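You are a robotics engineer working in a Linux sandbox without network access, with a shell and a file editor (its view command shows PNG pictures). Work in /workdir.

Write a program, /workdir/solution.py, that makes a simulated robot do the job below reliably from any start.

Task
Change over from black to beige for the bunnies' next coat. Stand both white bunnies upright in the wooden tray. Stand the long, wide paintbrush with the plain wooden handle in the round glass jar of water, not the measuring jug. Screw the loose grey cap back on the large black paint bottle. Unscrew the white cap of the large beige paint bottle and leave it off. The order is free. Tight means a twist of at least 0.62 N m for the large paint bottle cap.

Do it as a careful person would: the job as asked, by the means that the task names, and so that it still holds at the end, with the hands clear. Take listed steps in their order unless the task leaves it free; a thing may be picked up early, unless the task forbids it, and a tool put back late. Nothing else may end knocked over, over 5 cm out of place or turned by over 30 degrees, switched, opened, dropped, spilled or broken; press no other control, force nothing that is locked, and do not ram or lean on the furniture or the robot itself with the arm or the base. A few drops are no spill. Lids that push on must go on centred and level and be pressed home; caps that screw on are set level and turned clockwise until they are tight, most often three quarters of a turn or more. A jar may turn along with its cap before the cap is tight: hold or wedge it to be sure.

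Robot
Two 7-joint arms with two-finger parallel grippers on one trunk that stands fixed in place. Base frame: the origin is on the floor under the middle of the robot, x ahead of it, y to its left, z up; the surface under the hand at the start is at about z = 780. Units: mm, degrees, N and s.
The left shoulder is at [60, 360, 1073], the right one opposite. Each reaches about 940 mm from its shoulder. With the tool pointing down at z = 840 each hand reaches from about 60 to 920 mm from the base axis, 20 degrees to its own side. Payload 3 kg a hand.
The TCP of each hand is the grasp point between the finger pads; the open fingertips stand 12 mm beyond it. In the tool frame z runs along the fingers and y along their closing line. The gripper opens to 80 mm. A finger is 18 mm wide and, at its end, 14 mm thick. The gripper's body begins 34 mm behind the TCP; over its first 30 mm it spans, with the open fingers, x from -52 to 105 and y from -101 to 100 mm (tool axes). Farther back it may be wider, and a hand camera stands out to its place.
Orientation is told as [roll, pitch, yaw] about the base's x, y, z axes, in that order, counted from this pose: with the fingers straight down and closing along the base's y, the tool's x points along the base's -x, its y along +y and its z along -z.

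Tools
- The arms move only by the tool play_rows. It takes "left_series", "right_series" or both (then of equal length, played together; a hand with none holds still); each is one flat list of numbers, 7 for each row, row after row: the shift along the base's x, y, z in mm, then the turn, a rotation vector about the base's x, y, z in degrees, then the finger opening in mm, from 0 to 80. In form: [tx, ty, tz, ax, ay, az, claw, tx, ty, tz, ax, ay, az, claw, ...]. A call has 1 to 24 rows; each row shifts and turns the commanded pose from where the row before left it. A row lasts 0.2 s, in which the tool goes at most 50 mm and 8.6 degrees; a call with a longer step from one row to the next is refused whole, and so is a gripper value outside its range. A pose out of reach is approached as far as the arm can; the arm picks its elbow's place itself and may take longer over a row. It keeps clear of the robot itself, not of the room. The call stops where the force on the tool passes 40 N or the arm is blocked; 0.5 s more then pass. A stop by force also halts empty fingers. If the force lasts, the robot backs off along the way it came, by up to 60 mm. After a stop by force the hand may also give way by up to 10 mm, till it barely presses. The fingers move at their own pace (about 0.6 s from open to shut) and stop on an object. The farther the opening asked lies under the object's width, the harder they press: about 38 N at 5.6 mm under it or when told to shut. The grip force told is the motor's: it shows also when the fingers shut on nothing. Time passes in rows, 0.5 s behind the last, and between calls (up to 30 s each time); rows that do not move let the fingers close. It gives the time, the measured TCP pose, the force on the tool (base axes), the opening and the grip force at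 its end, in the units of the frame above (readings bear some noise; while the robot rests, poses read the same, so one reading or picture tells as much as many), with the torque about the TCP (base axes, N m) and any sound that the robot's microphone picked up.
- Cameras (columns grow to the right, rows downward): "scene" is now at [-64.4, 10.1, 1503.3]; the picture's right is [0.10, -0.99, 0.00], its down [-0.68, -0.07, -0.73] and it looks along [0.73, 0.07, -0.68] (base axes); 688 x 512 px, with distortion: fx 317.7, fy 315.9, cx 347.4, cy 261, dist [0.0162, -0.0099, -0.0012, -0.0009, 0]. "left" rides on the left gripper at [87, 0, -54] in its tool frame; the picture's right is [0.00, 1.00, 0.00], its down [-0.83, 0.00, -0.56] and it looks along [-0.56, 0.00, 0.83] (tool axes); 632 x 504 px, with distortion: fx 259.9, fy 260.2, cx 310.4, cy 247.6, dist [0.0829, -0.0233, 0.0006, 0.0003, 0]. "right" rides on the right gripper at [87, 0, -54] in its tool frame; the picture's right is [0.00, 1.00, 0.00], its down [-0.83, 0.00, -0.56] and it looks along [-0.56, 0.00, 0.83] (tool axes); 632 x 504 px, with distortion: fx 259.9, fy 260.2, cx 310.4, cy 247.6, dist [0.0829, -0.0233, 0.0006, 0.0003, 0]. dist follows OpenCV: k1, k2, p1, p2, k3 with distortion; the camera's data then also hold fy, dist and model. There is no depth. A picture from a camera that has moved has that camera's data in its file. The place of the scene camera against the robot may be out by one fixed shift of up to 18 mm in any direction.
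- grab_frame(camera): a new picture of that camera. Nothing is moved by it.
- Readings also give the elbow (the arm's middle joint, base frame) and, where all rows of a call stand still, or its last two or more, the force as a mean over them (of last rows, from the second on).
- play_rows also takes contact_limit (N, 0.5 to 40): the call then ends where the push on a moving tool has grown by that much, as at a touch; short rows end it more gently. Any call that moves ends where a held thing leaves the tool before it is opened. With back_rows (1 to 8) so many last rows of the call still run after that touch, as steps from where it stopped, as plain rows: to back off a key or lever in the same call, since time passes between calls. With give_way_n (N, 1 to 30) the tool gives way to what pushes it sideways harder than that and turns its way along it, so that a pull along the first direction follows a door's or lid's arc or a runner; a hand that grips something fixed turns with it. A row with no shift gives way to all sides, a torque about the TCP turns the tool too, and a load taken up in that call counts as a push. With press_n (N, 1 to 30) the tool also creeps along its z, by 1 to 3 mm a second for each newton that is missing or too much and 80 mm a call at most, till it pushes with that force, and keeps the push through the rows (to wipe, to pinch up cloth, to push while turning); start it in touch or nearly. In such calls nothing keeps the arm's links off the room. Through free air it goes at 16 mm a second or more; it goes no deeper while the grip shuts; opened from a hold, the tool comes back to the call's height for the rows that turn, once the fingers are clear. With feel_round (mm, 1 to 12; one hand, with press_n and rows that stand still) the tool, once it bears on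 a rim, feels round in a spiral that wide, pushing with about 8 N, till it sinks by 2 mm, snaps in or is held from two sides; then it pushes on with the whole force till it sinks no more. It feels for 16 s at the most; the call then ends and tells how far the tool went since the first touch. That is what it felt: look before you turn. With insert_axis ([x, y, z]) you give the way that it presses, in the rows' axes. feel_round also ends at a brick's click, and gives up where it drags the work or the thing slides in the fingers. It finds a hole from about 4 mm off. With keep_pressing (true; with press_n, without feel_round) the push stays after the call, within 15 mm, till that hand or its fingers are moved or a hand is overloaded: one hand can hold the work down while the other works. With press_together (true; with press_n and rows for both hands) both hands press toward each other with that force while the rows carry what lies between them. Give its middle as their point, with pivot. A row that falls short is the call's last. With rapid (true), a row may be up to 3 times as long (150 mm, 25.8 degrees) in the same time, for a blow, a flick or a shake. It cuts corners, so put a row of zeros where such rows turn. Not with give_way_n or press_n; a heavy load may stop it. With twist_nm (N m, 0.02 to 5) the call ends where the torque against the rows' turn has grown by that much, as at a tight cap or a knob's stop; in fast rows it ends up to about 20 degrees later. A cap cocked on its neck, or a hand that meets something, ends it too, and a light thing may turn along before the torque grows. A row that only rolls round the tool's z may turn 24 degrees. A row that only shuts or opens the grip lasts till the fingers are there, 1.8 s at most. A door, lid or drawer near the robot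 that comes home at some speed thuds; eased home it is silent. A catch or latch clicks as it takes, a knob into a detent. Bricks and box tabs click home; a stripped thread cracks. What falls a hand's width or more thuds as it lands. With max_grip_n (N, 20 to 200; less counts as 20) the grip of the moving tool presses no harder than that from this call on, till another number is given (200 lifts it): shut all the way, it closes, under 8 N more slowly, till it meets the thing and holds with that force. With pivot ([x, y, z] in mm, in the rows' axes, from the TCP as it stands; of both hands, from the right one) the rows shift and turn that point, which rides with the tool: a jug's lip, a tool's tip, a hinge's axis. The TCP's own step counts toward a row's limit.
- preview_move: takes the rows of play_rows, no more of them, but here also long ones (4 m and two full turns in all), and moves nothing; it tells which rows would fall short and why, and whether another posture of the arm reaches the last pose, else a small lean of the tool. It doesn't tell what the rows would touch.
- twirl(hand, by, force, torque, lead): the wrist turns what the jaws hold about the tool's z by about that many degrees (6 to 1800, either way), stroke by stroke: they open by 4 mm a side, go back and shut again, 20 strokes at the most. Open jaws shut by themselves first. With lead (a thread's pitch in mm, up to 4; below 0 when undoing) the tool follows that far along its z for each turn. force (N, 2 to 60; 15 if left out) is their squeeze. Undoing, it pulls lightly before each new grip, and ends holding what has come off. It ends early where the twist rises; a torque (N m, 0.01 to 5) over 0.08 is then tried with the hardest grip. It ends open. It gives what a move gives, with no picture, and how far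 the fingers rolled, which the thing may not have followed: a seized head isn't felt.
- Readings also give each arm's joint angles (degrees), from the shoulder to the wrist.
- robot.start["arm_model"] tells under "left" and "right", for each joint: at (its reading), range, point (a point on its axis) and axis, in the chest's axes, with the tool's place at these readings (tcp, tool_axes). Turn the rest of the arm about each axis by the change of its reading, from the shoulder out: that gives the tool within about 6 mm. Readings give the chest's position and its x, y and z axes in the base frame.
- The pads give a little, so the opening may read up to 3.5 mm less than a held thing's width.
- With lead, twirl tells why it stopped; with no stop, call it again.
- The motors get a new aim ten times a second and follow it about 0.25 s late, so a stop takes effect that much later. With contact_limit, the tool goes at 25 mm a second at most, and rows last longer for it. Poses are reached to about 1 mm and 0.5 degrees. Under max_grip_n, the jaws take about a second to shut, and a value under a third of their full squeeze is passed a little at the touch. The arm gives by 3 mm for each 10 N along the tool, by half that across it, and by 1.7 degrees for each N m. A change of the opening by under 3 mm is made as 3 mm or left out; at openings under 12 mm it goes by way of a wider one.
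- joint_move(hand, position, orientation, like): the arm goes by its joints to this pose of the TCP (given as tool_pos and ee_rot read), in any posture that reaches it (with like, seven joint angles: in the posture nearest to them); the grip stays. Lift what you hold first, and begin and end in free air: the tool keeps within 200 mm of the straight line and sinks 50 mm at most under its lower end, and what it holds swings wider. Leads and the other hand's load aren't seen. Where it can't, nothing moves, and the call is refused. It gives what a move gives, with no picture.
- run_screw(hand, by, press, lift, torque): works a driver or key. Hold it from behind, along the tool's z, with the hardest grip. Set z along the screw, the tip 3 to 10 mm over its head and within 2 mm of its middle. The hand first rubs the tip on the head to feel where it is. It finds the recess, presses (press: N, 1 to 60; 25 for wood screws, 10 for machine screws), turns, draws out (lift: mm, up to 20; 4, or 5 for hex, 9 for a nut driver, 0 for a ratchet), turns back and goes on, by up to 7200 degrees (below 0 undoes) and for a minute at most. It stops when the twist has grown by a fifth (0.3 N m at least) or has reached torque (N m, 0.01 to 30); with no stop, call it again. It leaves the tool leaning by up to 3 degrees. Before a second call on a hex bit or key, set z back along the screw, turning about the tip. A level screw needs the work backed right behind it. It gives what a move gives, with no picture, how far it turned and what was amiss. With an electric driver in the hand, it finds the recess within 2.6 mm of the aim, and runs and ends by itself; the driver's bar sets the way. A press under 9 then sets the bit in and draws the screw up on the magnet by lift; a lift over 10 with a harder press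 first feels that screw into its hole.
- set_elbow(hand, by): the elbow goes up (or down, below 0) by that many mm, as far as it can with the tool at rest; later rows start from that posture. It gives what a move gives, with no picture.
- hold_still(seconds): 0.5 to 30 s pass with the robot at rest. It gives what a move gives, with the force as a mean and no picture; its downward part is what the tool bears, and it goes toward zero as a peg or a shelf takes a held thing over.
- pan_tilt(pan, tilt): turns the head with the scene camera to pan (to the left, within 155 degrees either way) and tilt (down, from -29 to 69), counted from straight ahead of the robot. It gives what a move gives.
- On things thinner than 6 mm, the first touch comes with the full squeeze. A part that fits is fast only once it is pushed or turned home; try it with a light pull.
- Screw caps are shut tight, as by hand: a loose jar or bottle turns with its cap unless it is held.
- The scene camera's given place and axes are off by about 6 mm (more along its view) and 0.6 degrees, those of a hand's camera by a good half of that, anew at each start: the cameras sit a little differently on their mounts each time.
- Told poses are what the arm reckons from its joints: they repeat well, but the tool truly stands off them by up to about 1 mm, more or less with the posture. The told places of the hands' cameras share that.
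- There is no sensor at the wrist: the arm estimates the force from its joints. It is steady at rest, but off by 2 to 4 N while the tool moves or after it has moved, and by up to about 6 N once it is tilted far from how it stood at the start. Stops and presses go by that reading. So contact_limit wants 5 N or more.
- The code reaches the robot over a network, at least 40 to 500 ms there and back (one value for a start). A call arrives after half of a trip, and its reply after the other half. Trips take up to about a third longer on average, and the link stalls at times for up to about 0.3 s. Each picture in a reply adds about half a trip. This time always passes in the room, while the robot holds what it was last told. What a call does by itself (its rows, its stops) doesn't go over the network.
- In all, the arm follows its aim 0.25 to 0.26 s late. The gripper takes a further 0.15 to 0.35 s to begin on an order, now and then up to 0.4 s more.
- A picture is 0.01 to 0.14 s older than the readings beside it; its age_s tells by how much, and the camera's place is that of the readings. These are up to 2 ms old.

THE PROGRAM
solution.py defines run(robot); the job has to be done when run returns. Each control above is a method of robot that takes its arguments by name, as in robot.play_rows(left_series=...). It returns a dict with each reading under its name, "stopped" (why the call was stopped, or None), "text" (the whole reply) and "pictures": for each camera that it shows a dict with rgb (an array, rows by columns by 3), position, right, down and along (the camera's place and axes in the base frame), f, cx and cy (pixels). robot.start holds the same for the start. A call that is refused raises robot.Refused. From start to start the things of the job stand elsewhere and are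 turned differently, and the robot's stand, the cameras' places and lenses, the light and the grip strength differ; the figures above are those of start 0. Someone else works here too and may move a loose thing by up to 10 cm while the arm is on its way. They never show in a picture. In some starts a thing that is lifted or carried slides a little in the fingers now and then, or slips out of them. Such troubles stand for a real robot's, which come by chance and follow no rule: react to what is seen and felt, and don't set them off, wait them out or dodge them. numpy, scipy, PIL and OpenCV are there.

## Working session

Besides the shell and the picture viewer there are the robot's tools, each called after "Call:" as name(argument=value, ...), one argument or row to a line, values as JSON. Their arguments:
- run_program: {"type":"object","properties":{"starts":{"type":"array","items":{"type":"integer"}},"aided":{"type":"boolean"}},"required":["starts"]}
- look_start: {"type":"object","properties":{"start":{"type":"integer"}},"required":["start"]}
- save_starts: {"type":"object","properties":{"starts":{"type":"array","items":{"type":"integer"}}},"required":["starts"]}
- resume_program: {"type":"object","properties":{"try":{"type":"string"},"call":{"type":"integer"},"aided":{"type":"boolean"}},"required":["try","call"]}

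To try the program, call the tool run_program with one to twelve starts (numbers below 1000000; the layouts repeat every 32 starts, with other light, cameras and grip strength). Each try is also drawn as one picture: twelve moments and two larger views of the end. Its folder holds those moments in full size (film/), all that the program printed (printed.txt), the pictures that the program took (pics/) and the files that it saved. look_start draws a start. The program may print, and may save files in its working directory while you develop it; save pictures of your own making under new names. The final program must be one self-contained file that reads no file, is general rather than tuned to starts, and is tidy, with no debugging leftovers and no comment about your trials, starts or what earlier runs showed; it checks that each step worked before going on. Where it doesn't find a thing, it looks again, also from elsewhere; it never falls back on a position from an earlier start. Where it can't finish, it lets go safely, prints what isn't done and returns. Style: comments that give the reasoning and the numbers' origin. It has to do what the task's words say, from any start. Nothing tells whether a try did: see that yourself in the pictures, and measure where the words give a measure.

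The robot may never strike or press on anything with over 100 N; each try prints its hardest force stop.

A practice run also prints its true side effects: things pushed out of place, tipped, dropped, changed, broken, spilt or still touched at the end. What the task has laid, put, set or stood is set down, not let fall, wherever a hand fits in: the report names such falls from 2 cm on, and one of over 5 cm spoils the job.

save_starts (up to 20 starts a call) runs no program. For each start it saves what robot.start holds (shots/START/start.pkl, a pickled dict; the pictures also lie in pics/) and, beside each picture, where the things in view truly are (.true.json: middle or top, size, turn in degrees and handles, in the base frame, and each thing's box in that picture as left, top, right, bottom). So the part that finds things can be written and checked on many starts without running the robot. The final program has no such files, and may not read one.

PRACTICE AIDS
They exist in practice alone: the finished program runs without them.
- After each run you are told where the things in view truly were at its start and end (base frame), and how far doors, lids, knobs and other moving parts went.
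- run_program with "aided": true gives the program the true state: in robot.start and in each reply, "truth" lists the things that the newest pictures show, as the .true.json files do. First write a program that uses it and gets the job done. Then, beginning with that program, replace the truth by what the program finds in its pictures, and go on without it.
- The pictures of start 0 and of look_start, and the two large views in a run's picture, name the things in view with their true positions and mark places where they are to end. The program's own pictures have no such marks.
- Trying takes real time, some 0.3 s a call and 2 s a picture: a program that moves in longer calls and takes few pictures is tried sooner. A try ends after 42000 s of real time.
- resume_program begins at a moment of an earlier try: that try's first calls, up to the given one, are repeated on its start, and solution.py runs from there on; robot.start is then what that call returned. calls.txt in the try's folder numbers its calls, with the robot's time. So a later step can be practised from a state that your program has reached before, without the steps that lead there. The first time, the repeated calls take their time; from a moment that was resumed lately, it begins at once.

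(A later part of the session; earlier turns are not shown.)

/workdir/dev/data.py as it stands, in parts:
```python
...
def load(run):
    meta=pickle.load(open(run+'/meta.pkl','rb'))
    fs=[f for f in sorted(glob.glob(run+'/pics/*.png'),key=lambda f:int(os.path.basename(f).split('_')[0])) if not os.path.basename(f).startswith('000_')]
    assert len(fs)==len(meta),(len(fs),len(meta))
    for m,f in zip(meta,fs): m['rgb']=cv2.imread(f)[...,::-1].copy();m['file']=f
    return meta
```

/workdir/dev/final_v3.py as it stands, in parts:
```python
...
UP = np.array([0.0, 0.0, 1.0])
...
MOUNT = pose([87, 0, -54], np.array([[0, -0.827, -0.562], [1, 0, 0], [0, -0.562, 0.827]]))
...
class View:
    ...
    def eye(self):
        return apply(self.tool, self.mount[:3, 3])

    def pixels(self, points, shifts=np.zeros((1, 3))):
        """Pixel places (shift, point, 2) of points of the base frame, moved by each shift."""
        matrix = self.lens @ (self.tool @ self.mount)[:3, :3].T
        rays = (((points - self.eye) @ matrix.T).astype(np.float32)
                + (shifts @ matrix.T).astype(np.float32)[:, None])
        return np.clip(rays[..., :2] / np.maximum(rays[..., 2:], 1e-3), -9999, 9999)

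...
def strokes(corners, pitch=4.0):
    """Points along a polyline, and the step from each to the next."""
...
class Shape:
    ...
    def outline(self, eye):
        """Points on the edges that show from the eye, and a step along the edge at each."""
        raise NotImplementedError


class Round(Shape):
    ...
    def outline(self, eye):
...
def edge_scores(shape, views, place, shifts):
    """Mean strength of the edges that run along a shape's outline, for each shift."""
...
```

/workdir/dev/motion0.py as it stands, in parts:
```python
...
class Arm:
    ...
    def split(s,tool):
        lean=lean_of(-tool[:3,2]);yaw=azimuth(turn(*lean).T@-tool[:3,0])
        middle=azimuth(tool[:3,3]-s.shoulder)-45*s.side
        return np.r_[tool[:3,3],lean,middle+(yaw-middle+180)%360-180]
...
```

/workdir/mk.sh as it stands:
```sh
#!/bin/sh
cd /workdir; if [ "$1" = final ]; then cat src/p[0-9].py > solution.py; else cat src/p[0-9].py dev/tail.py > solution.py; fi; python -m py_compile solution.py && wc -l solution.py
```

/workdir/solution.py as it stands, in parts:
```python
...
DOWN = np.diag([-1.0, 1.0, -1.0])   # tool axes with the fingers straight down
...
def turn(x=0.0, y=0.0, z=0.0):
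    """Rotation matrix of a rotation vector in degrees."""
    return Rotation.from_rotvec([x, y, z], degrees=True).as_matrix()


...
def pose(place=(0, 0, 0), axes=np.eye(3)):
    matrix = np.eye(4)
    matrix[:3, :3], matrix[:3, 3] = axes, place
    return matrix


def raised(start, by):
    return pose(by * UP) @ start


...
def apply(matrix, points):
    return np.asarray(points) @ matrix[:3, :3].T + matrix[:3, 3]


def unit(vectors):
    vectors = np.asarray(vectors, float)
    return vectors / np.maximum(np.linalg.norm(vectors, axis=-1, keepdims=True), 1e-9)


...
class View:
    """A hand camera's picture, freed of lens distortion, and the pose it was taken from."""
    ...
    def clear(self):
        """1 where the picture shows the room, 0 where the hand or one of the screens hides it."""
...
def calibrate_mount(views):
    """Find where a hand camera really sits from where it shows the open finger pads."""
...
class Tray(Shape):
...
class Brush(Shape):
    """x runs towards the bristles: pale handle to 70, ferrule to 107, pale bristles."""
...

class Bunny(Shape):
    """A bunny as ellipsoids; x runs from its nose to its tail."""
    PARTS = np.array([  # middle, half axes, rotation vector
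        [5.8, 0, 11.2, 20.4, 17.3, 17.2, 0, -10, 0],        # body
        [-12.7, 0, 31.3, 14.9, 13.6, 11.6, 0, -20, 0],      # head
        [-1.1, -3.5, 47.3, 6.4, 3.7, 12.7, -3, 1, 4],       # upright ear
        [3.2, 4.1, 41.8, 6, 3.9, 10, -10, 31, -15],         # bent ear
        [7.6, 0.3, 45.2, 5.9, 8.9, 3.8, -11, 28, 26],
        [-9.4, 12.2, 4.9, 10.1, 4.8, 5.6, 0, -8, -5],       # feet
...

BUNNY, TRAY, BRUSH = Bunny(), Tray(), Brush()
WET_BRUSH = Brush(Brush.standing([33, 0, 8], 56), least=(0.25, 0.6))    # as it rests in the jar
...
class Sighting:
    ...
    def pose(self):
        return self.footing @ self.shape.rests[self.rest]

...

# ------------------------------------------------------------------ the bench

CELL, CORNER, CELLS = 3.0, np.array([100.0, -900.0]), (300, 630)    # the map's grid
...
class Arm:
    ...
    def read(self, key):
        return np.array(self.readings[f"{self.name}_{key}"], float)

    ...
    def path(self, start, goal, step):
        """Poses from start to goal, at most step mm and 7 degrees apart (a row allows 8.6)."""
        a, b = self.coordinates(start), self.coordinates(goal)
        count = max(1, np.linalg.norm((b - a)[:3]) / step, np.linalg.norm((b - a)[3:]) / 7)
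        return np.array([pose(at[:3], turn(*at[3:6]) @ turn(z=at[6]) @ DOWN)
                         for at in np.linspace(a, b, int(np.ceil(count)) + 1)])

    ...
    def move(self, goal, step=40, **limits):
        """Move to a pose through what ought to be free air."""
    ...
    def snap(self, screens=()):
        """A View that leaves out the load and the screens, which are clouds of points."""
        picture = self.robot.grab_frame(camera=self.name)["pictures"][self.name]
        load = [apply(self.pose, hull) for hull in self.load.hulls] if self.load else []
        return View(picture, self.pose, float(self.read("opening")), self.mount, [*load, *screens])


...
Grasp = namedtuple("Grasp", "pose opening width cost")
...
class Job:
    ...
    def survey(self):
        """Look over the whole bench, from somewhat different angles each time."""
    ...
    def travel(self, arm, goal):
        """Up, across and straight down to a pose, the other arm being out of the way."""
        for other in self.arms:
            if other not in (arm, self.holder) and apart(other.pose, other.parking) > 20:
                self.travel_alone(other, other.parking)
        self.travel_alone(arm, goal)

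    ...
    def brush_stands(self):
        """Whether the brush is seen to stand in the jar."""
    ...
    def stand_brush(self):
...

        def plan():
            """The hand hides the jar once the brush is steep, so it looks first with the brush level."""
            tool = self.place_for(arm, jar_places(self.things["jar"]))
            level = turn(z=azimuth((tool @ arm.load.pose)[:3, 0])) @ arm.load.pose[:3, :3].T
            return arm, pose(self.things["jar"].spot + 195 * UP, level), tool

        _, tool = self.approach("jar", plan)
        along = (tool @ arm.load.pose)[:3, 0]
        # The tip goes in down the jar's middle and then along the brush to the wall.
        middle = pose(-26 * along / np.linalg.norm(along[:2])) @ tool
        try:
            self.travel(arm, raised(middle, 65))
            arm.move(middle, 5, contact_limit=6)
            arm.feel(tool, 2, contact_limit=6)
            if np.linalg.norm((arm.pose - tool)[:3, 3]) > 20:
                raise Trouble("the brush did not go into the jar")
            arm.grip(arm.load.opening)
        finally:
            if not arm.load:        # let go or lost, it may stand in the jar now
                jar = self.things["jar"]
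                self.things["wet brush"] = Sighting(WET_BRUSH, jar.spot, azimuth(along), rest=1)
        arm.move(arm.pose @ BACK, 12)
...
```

View /tmp/r362.png

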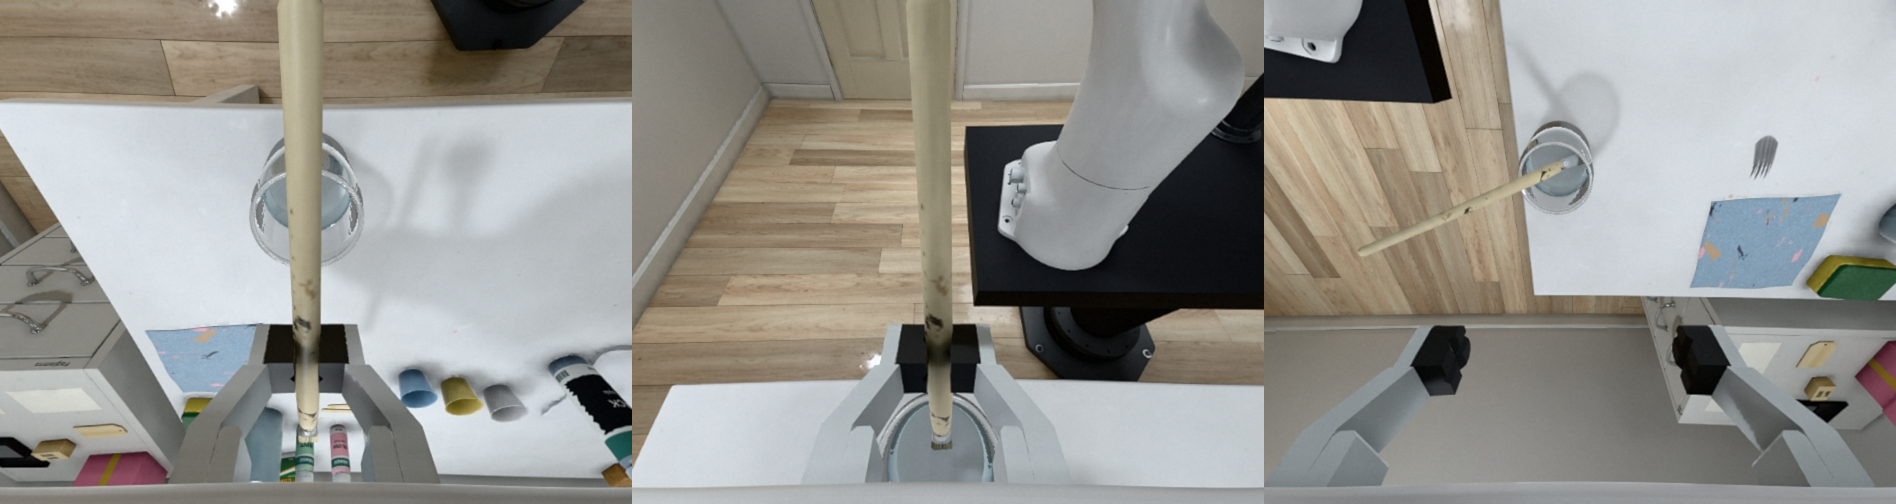

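```bash
cd /workdir && cmp solution.py dev/final_v3.py; cp -r src dev/src_v3; cat > dev/inhand_data.py <<'E'
import sys,glob,pickle,os,json
sys.path.insert(0,'dev')
import numpy as np
from PIL import Image
import final_v3 as S
out=[]
for m in sorted(glob.glob('runs/*/meta.pkl')):
    d=os.path.dirname(m)
    try: meta=pickle.load(open(m,'rb'))
    except Exception: continue
    pics=sorted((f for f in glob.glob(d+'/pics/*.png') if not os.path.basename(f).startswith('000')),key=lambda f:int(os.path.basename(f).split('_')[0]))
    if not isinstance(meta,list) or not meta or 'tool' not in meta[0]: continue
    byp={}
    for f in pics:
        j=json.load(open(f[:-3]+'json'));byp.setdefault((tuple(np.round(j['position'],1)),j.get('age_s')),f)
    def file(q): return byp.get((tuple(np.round(q['position'],1)),q.get('age_s')))
    def view(q,mount): return S.View(dict(q,rgb=np.array(Image.open(file(q)).convert('RGB'))),q['tool'],q['opening'],mount,[])
    for i,q in enumerate(meta):
        sc=q.get('screens') or []
        if not(3<q['opening']<13 and len(sc)>=len(S.BRUSH.line) and file(q)): continue
        own=[p for p in meta if p['cam']==q['cam'] and p['tag']=='survey' and file(p)][:4]
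        if len(own)<3: continue
        mount=S.calibrate_mount([view(p,S.MOUNT) for p in own])
        c=S.apply(np.linalg.inv(q['tool']),np.array([h.mean(0) for h in sc[-len(S.BRUSH.line):]]))
        x=S.unit(c[-1]-c[0]);y=np.array([0,1.,0]);y=S.unit(y-x*(x@y));R=np.c_[x,y,np.cross(x,y)]@S.turn(y=np.degrees(4/258))
        held=S.pose(c.mean(0)-R@S.BRUSH.line.mean(0),R)
        t=[t for t in q.get('truth') or [] if t['name']=='wide flat paintbrush']
        out.append(dict(run=d[5:],file=file(q),q={k:v for k,v in q.items() if k not in('truth','screens')},mount=mount,held=held,true=t[0] if t else None))
pickle.dump(out,open('dev/cache/inhand.pkl','wb'))
print(len(out))
for o in out:
    h=o['held'];tip=S.apply(h,[130,0,5.5]);t=o['true']
    print(o['run'],'lean %.0f reach %.0f z %.1f open %.1f'%(np.degrees(np.arcsin(h[2,0])),np.linalg.norm(tip),tip[2]-tip[0]*h[2,0]/h[0,0],o['q']['opening']),t and t['tilt'],end=' | ')
E
python3 dev/inhand_data.py
```

```text
23
041_start172 lean 1 reach 165 z 7.9 open 8.0 1 | 041_start300 lean -0 reach 165 z 8.1 open 8.0 2 | 041_start301 lean -0 reach 165 z 8.1 open 7.9 1 | 041_start302 lean -0 reach 165 z 7.6 open 7.6 36 | 041_start303 lean -0 reach 165 z 7.9 open 8.1 1 | 041_start304 lean 0 reach 165 z 8.1 open 7.9 6 | 041_start305 lean -0 reach 165 z 7.9 open 8.0 1 | 041_start306 lean 0 reach 155 z 7.9 open 7.8 36 | 041_start307 lean -0 reach 165 z 8.4 open 8.2 1 | 041_start308 lean 0 reach 165 z 7.9 open 8.0 1 | 043_start301 lean -0 reach 165 z 8.2 open 7.9 11 | 043_start305 lean 1 reach 166 z 7.7 open 8.0 1 | 043_start306 lean 0 reach 165 z 7.5 open 7.9 1 | 043_start309 lean -0 reach 165 z 7.7 open 8.1 6 | 043_start310 lean -15 reach 156 z 10.0 open 8.2 2 | 043_start311 lean -0 reach 165 z 7.8 open 8.1 1 | 043_start312 lean -0 reach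 165 z 8.5 open 7.4 110 | 043_start313 lean 15 reach 245 z 10.1 open 4.7 35 | 043_start314 lean 0 reach 166 z 7.5 open 7.8 2 | 043_start315 lean 0 reach 165 z 7.9 open 8.0 1 | 047_start326 lean -0 reach 166 z 7.9 open 7.1 60 | 047_start328 lean 0 reach 165 z 7.7 open 7.8 1 | 047_start332 lean 0 reach 165 z 8.1 open 7.8 2 | 
```

```bash
cd /workdir && cat > dev/inhand1.py <<'E'
import sys,pickle
sys.path.insert(0,'dev')
import numpy as np,cv2
from PIL import Image
import final_v3 as S
from final_v3 import *
D=pickle.load(open('dev/cache/inhand.pkl','rb'))
tiles=[]
for o in D:
    q=o['q'];v=View(dict(q,rgb=np.array(Image.open(o['file']).convert('RGB'))),np.eye(4),q['opening'],o['mount'],[])
    p,_=BRUSH.outline(apply(np.linalg.inv(o['held']),v.eye));at=v.pixels(apply(o['held'],p))[0]
    im=v.rgb.copy()
    for a in at: cv2.circle(im,tuple(np.int32(a).tolist()),1,(255,0,0),-1)
    t=im[:,240:390].copy();cv2.putText(t,o['run'][-3:]+' %d'%o['true']['tilt'],(2,498),0,0.5,(0,0,255),1);tiles.append(t)
tiles.append(tiles[0]*0)
Image.fromarray(np.vstack([np.hstack(tiles[:12]),np.hstack(tiles[12:24])])).save('/tmp/ih.png')
m=pickle.load(open('runs/036_start176/meta.pkl','rb'));print(m[-1].keys())
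m=pickle.load(open('runs/024_start101/meta.pkl','rb'));print(m[-1].keys())
E
python3 dev/inhand1.py
```

```text
dict_keys(['position', 'right', 'down', 'along', 'f', 'cx', 'cy', 'fy', 'dist', 'model', 'age_s', 'truth', 'cam', 'tag', 'tool', 'opening', 'load', 'time'])
dict_keys(['position', 'right', 'down', 'along', 'f', 'cx', 'cy', 'fy', 'dist', 'model', 'age_s', 'truth', 'cam', 'tag', 'tool', 'opening', 'load', 'time'])
```

View /tmp/ih.png

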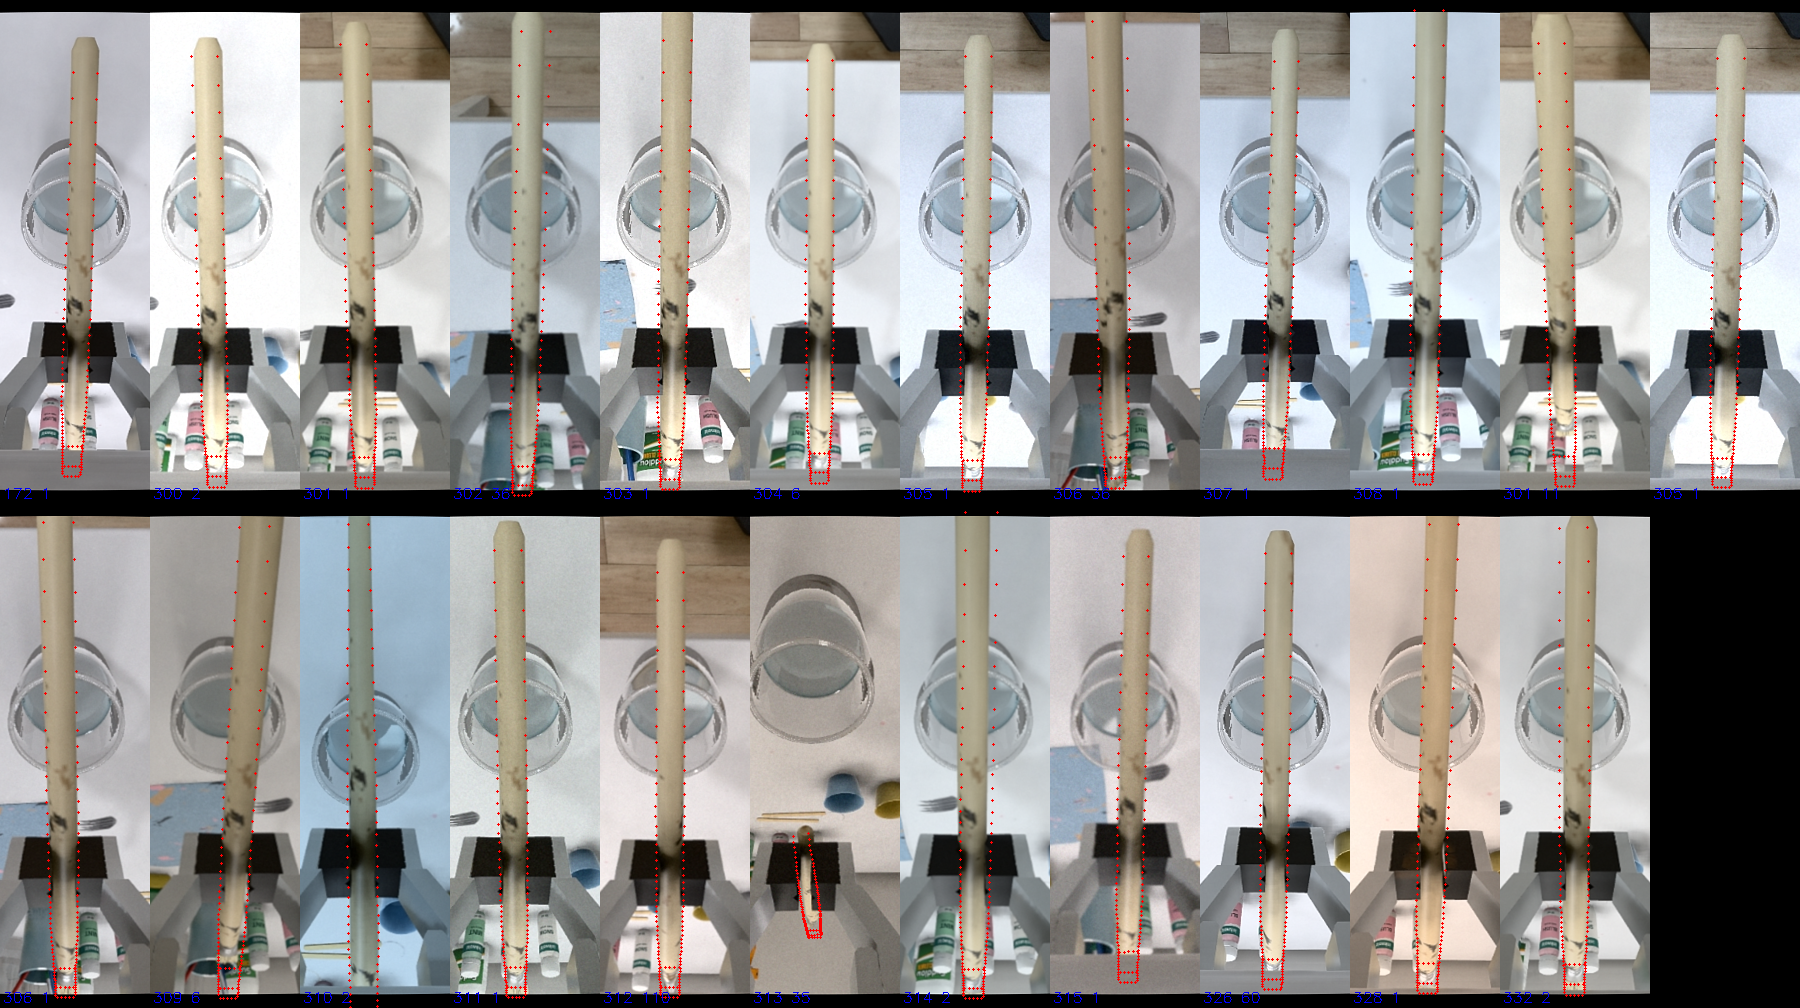

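```bash
cd /workdir && python3 - <<'E'
import pickle
m=pickle.load(open('runs/036_start176/meta.pkl','rb'))
for q in m:
    if 3<q['opening']<13: print(type(q['load']),len(q['load']),q['load'][0].shape,q['load'][0].mean(0))
m=pickle.load(open('runs/024_start101/meta.pkl','rb'))
for q in m:
    if 3<q['opening']<13: print(type(q['load']),len(q['load']),q['load'][0].shape,q['load'][0].mean(0))
E
```

```text
<class 'list'> 52 (27, 3) [90.58238731  0.27660584 10.54541117]
<class 'list'> 52 (27, 3) [90.30938387  0.12407463 10.40416718]
<class 'list'> 52 (27, 3) [59.66085317  0.51630523 10.45834366]
```

```bash
cd /workdir && sed -i "s|sc=q.get('screens') or \[\]|sc=q.get('screens') or ([S.apply(q['tool'],h) for h in q['load']] if isinstance(q.get('load'),list) else [])|; /^for o in out:/,\$d" dev/inhand_data.py && python3 dev/inhand_data.py && cat > dev/inhand2.py <<'E'
import sys,pickle
sys.path.insert(0,'dev')
import numpy as np,cv2
from PIL import Image
from final_v3 import *
D=pickle.load(open('dev/cache/inhand.pkl','rb'))
R=[]
xs=np.array([-115,-105,-95,-85,-75,-65,-55])
for o in D:
    if not o['true'] or o['true']['tilt']>2: continue
    q=o['q'];v=View(dict(q,rgb=np.array(Image.open(o['file']).convert('RGB'))),np.eye(4),q['opening'],o['mount'],[])
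    h=o['held'];reach=np.linalg.norm(apply(h,[130,0,5.5]))
    if abs(reach-165)>3 or abs(h[2,0])>.05: continue
    L=cv2.GaussianBlur(np.log(v.rgb+np.float32(20)),(0,0),sigmaX=.8,sigmaY=3)[...,2]
    row=[]
    for x in xs:
        P=apply(h,[[x,0,3+4*(x+128)/258],[x,1,3+4*(x+128)/258]]);a,b=v.pixels(P)[0];s=abs(b[0]-a[0]);r=int(a[1])
        if r<20 or r>320: row.append(np.nan);continue
        g=np.gradient(L[r]);c=int(a[0]);l=c-35+g[c-35:c+3].argmin();rr=c-3+g[c-3:c+35].argmax();row.append((rr-l)/2/s)
    R.append(row)
R=np.array(R);print(len(R));print(np.nanpercentile(R,[10,25,50,75,90],axis=0).round(2));print(np.interp(xs,[-128,-60,20],[2.5,4.8,6.5]).round(2))
E
python3 dev/inhand2.py
```

```text
90
54
[[1.77 3.39 2.27 3.66 3.91 4.19 4.31]
 [3.11 3.52 3.53 3.91 3.99 4.22 4.37]
 [3.16 4.52 3.73 4.19 4.08 4.29 4.44]
 [3.2  5.39 3.96 6.21 4.13 4.36 4.52]
 [3.27 6.31 6.17 6.75 4.2  4.45 4.56]]
[2.94 3.28 3.62 3.95 4.29 4.63 4.91]
```

```bash
cd /workdir && cat > dev/inhand3.py <<'E'
import sys,pickle,time,json,glob
sys.path.insert(0,'dev')
import numpy as np,cv2
from PIL import Image
from multiprocessing import Pool
from final_v3 import *
class Handle(Brush):
    hue=2
    def __init__(self):
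        self.line, self.steps = strokes([(-122, 0, 3.1), (-35, 0, 4.4)], 1.5)
        self.radii = np.interp(self.line[:, 0], [-122, -85, -35], [3.0, 3.9, 4.8])
H=Handle()
def fit(view,held):
    shifts=np.outer(np.arange(-1.5,1.6,0.15),view.tool[:3,1]);out=[]
    ds=np.arange(-20,31)
    for droop in ds:
        out.append(max(edge_scores(H,[view],view.tool@pose(8*UP,turn(z=skew)@turn(y=droop))@pose(-8*UP)@held,shifts).max() for skew in np.arange(-3,3.1,0.25)))
    out=np.array(out);i=out.argmax()
    return ds[i],out[i],out[20],out[np.abs(ds-ds[i])>5].max()
D=pickle.load(open('dev/cache/inhand.pkl','rb'))
def V(f,op,mount): return View(dict(json.load(open(f[:-3]+'json')),rgb=np.array(Image.open(f).convert('RGB'))),np.eye(4),op,mount,[])
m=calibrate_mount([V('runs/061_start362/pics/%03d_right.png'%n,80,MOUNT) for n in(19,21,24,26)])
nom=[o for o in D if o['run']=='041_start303'][0]['held']
for f,t in(('runs/061_start362/pics/374_right.png',99),('runs/063_start362/pics/376_right.png',10),('runs/064_start362/pics/381_right.png',9)):
    D.append(dict(run=f[5:17],file=f,q={'opening':8.2},mount=m,held=nom,true={'tilt':t}))
def one(o):
    h=o['held'];s='%s lean %3.0f reach %.0f true %4s'%(o['run'],np.degrees(np.arcsin(h[2,0])),np.linalg.norm(apply(h,[130,0,5.5])),o['true'] and o['true']['tilt']);ds=[]
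    for H.hue in(0,3):
        t=time.process_time();r=fit(V(o['file'],o['q']['opening'],o['mount']),h);ds.append(r[0]);s+=' | %3d %.2f z%.2f far%.2f'%r
    return s+' %.1fs'%(time.process_time()-t),o['true'] and o['true']['tilt'],ds,r[1]
R=Pool(4).map(one,D)
ok=[r for r in R if r[1] is not None and r[1]<=2 and max(abs(np.array(r[2])))<=2 and r[3]>.9]
print(len(ok),'plain cases within 2 deg; scores',np.percentile([r[3] for r in ok],[0,50,100]).round(2),'mean',np.mean([r[2] for r in ok],0))
for r in R:
    if r not in ok: print(r[0])
E
OMP_NUM_THREADS=1 python3 dev/inhand3.py
```

```text
51 plain cases within 2 deg; scores [1.25 1.52 1.77] mean [-0.33333333 -0.76470588]
019_start5 lean  -0 reach 165 true    2 |   3 1.31 z1.21 far1.12 |   2 1.41 z1.36 far1.21 0.4s
020_start38 lean  -0 reach 165 true  145 |   1 1.44 z1.40 far1.21 |   1 1.53 z1.52 far1.39 0.4s
020_start49 lean  -0 reach 165 true    1 |  -3 1.42 z1.36 far1.23 |  -3 1.50 z1.45 far1.35 0.4s
021_start36 lean  -0 reach 245 true    1 | -20 0.00 z0.00 far0.00 | -20 0.00 z0.00 far0.00 0.2s
021_start42 lean  -0 reach 165 true    1 |  -2 1.08 z1.03 far0.99 |  -3 1.22 z1.14 far1.12 0.4s
021_start47 lean   0 reach 195 true  125 |  -8 1.07 z1.00 far1.04 |  -8 1.10 z1.03 far1.07 0.4s
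021_start53 lean   0 reach 165 true    8 |   0 1.43 z1.43 far1.17 |   0 1.56 z1.56 far1.28 0.4s
021_start63 lean   0 reach 225 true  127 | -20 0.00 z0.00 far0.00 | -20 0.00 z0.00 far0.00 0.2s
023_start65 lean   0 reach 165 true    1 |  -1 1.43 z1.41 far1.26 |  -3 1.53 z1.51 far1.32 0.4s
023_start78 lean   0 reach 145 true   61 |   0 1.11 z1.11 far1.00 |   0 1.18 z1.18 far1.04 0.4s
023_start84 lean   0 reach 165 true    1 |  -3 1.36 z1.34 far1.04 |  -3 1.48 z1.41 far1.16 0.4s
023_start88 lean   0 reach 165 true    1 |  -3 1.24 z1.22 far1.05 |  -2 1.36 z1.33 far1.21 0.4s
024_start101 lean   0 reach 196 true    9 |  -1 1.13 z1.10 far1.11 |  -6 1.14 z1.11 far1.11 0.4s
024_start122 lean   0 reach 164 true  124 |   2 1.14 z1.07 far0.95 |   1 1.29 z1.28 far1.05 0.4s
024_start75 lean  15 reach 246 true  153 |  24 0.77 z0.00 far0.00 |  24 0.81 z0.00 far0.00 0.3s
024_start94 lean   0 reach 225 true    1 | -14 0.59 z0.00 far0.00 | -14 0.57 z0.00 far0.00 0.3s
027_start132 lean  -0 reach 165 true   61 |  -1 1.51 z1.51 far1.25 |  -1 1.59 z1.58 far1.38 0.4s
027_start134 lean  -0 reach 145 true   37 |   9 1.56 z1.09 far1.09 |   9 1.53 z1.09 far1.13 0.4s
031_start170 lean   0 reach 165 true    2 |  -3 1.40 z1.30 far1.19 |  -3 1.47 z1.36 far1.26 0.4s
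031_start200 lean   0 reach 165 true    1 |   0 1.50 z1.50 far1.37 |  -3 1.59 z1.57 far1.38 0.4s
031_start229 lean  -0 reach 164 true   12 |   3 1.28 z1.26 far1.12 |   0 1.38 z1.38 far1.12 0.4s
036_start171 lean  -0 reach 226 true    1 | -14 0.51 z0.00 far0.00 | -14 0.55 z0.00 far0.00 0.3s
036_start176 lean   0 reach 165 true    9 |  11 1.18 z0.87 far0.94 |  11 1.29 z0.95 far1.03 0.4s
036_start176 lean   0 reach 165 true   14 |   1 1.33 z1.33 far1.15 |   0 1.44 z1.44 far1.21 0.4s
036_start179 lean   0 reach 165 true   59 |  -2 1.35 z1.32 far1.22 |  -2 1.45 z1.43 far1.31 0.4s
038_start180 lean   0 reach 164 true   36 |   0 1.57 z1.57 far1.19 |   0 1.62 z1.62 far1.32 0.4s
038_start181 lean  15 reach 245 true   30 |  28 0.11 z0.00 far0.00 |  28 0.07 z0.00 far0.00 0.3s
038_start182 lean   0 reach 165 true   36 |  -4 1.58 z1.48 far1.28 |  -4 1.64 z1.55 far1.37 0.4s
038_start183 lean   0 reach 195 true   36 |  -2 1.24 z1.22 far1.15 |  -2 1.22 z1.21 far1.16 0.4s
038_start184 lean   0 reach 165 true   36 |  -3 1.18 z1.14 far1.04 |  -3 1.28 z1.26 far1.15 0.4s
038_start187 lean   0 reach 166 true    4 |  -2 1.29 z1.21 far1.05 |  -2 1.43 z1.33 far1.18 0.4s
041_start302 lean  -0 reach 165 true   36 |  -1 1.01 z0.97 far0.97 |  -4 1.15 z1.09 far1.03 0.4s
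041_start304 lean   0 reach 165 true    6 |  -3 1.46 z1.33 far1.31 |  -3 1.58 z1.50 far1.45 0.4s
041_start306 lean   0 reach 155 true   36 |  -1 1.43 z1.31 far1.10 |  -1 1.50 z1.38 far1.18 0.4s
043_start301 lean  -0 reach 165 true   11 |  11 1.28 z1.01 far1.02 |  11 1.38 z1.07 far1.10 0.4s
043_start309 lean  -0 reach 165 true    6 |   8 1.37 z1.01 far1.07 |   8 1.43 z1.04 far1.12 0.4s
043_start312 lean  -0 reach 165 true  110 |  -2 1.13 z1.12 far1.01 |  -2 1.26 z1.21 far1.13 0.4s
043_start313 lean  15 reach 245 true   35 |  30 0.54 z0.00 far0.15 |  30 0.58 z0.00 far0.12 0.3s
047_start326 lean  -0 reach 166 true   60 |   0 1.73 z1.73 far1.39 |   0 1.74 z1.74 far1.49 0.4s
061_start362 lean  -0 reach 165 true   99 |  16 1.19 z0.84 far0.91 |  16 1.26 z0.92 far1.00 0.4s
063_start362 lean  -0 reach 165 true   10 |  12 1.16 z0.92 far0.97 |  11 1.26 z0.97 far1.04 0.4s
064_start362 lean  -0 reach 165 true    9 |  10 0.95 z0.76 far0.85 |  10 0.93 z0.73 far0.81 0.4s
```

```bash
cd /workdir && python3 - <<'E'
import glob
def rep(a,b):
    hits=[f for f in glob.glob('src/p[0-9].py') if a in open(f).read()]
    assert len(hits)==1,(a,hits)
    s=open(hits[0]).read();assert s.count(a)==1;open(hits[0],'w').write(s.replace(a,b))
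rep('class Bunny(Shape):','''class Handle(Brush):
    """The free end of the brush, as finely as the hand that holds it sees it."""

    def __init__(self):
        super().__init__()
        self.line, self.steps = strokes([(-122, 0, 3.1), (-35, 0, 4.4)], 1.5)
        self.radii = np.interp(self.line[:, 0], [-122, -85, -35], [3.0, 3.9, 4.8])


class Bunny(Shape):''')
rep('BUNNY, TRAY, BRUSH = Bunny(), Tray(), Brush()','BUNNY, TRAY, BRUSH, HANDLE = Bunny(), Tray(), Brush(), Handle()')
rep('''# ------------------------------------------------------------------ the bench
''','''def brush_in_hand(view, held):
    """The brush's pose in the tool frame, given the one that it was taken in.

    It may pivot between the pads, 8 mm beyond the TCP, without the opening showing it;
    from 11 degrees on its tip would miss the jar. The handle then nears the camera and
    looks wider, which tells the angle to within 4 degrees if enough of it is in view.
    """
    view.screens.clear()
    shifts = np.outer(np.arange(-1.5, 1.6, 0.15), view.tool[:3, 1])

    def pivoted(droop, skew=0):
        return pose(8 * UP, turn(z=skew) @ turn(y=droop)) @ pose(-8 * UP) @ held

    def match(droop):
        return max(edge_scores(HANDLE, [view], view.tool @ pivoted(droop, skew), shifts).max()
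                   for skew in np.arange(-3, 3.1, 0.25))

    best = max(range(-20, 31), key=lambda droop: match(droop) - abs(droop) / 100)   # less is likelier
    return pivoted(best) if abs(best) > 4 and match(0) else held


# ------------------------------------------------------------------ the bench
''')
rep('''        along = (tool @ arm.load.pose)[:3, 0]
        # The tip goes in down the jar's middle and then along the brush to the wall.
        middle = pose(-26 * along / np.linalg.norm(along[:2])) @ tool
        try:
            self.travel(arm, raised(middle, 65))
            arm.move(middle, 5, contact_limit=6)
''','''        place = tool @ arm.load.pose
        along = place[:3, 0]
        # The tip goes in down the jar's middle and then along the brush to the wall.
        to_middle = pose(-26 * along / np.linalg.norm(along[:2]))
        try:
            self.travel(arm, raised(to_middle @ tool, 65))
            arm.load.pose = brush_in_hand(arm.snap(), arm.load.pose)
            tool = place @ np.linalg.inv(arm.load.pose)
            for height in (65, 0):
                arm.move(raised(to_middle @ tool, height), 5, contact_limit=6)
''')
E
cat > dev/inject_pivot.py <<'E'


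# ---- test: only the brush step, with the brush secretly pivoted in the fingers
def _run(robot):
    job=Job(robot);job.survey()
    droop=[0,7,12,16,16,20,24,12][int(abs(robot.start['right_tool_pos'][0])*10)%8]
    def g(lean): return Grasp(pose([Brush.TIP-165,0,5.5],turn(y=lean)@DOWN)@pose(-8*UP-abs(lean)/12*UP),36,8.3,0)
    nominal=np.linalg.inv(g(0).pose)
    lean=max((droop,-droop),key=lambda l:np.linalg.inv(g(l).pose)[2,0])
    globals()['brush_grasps']=lambda _:[g(lean)]
    fetch=job.fetch
    def fake(*a):
        arm=fetch(*a);arm.move(raised(arm.pose,90),10);arm.load.pose=nominal;return arm
    job.fetch=fake
    old=brush_in_hand
    def told(v,h):
        r=old(v,h);print('forced',droop,'seen %.0f'%np.degrees(np.arcsin(r[2,0])));return r
    globals()['brush_in_hand']=told
    try: job.stand_brush();print('stands',job.brush_stands())
    except Trouble as t: print('TROUBLE',t)
E
./mk.sh && cat dev/inject_pivot.py >> solution.py && python3 -m py_compile solution.py
```

```text
1949 solution.py
```

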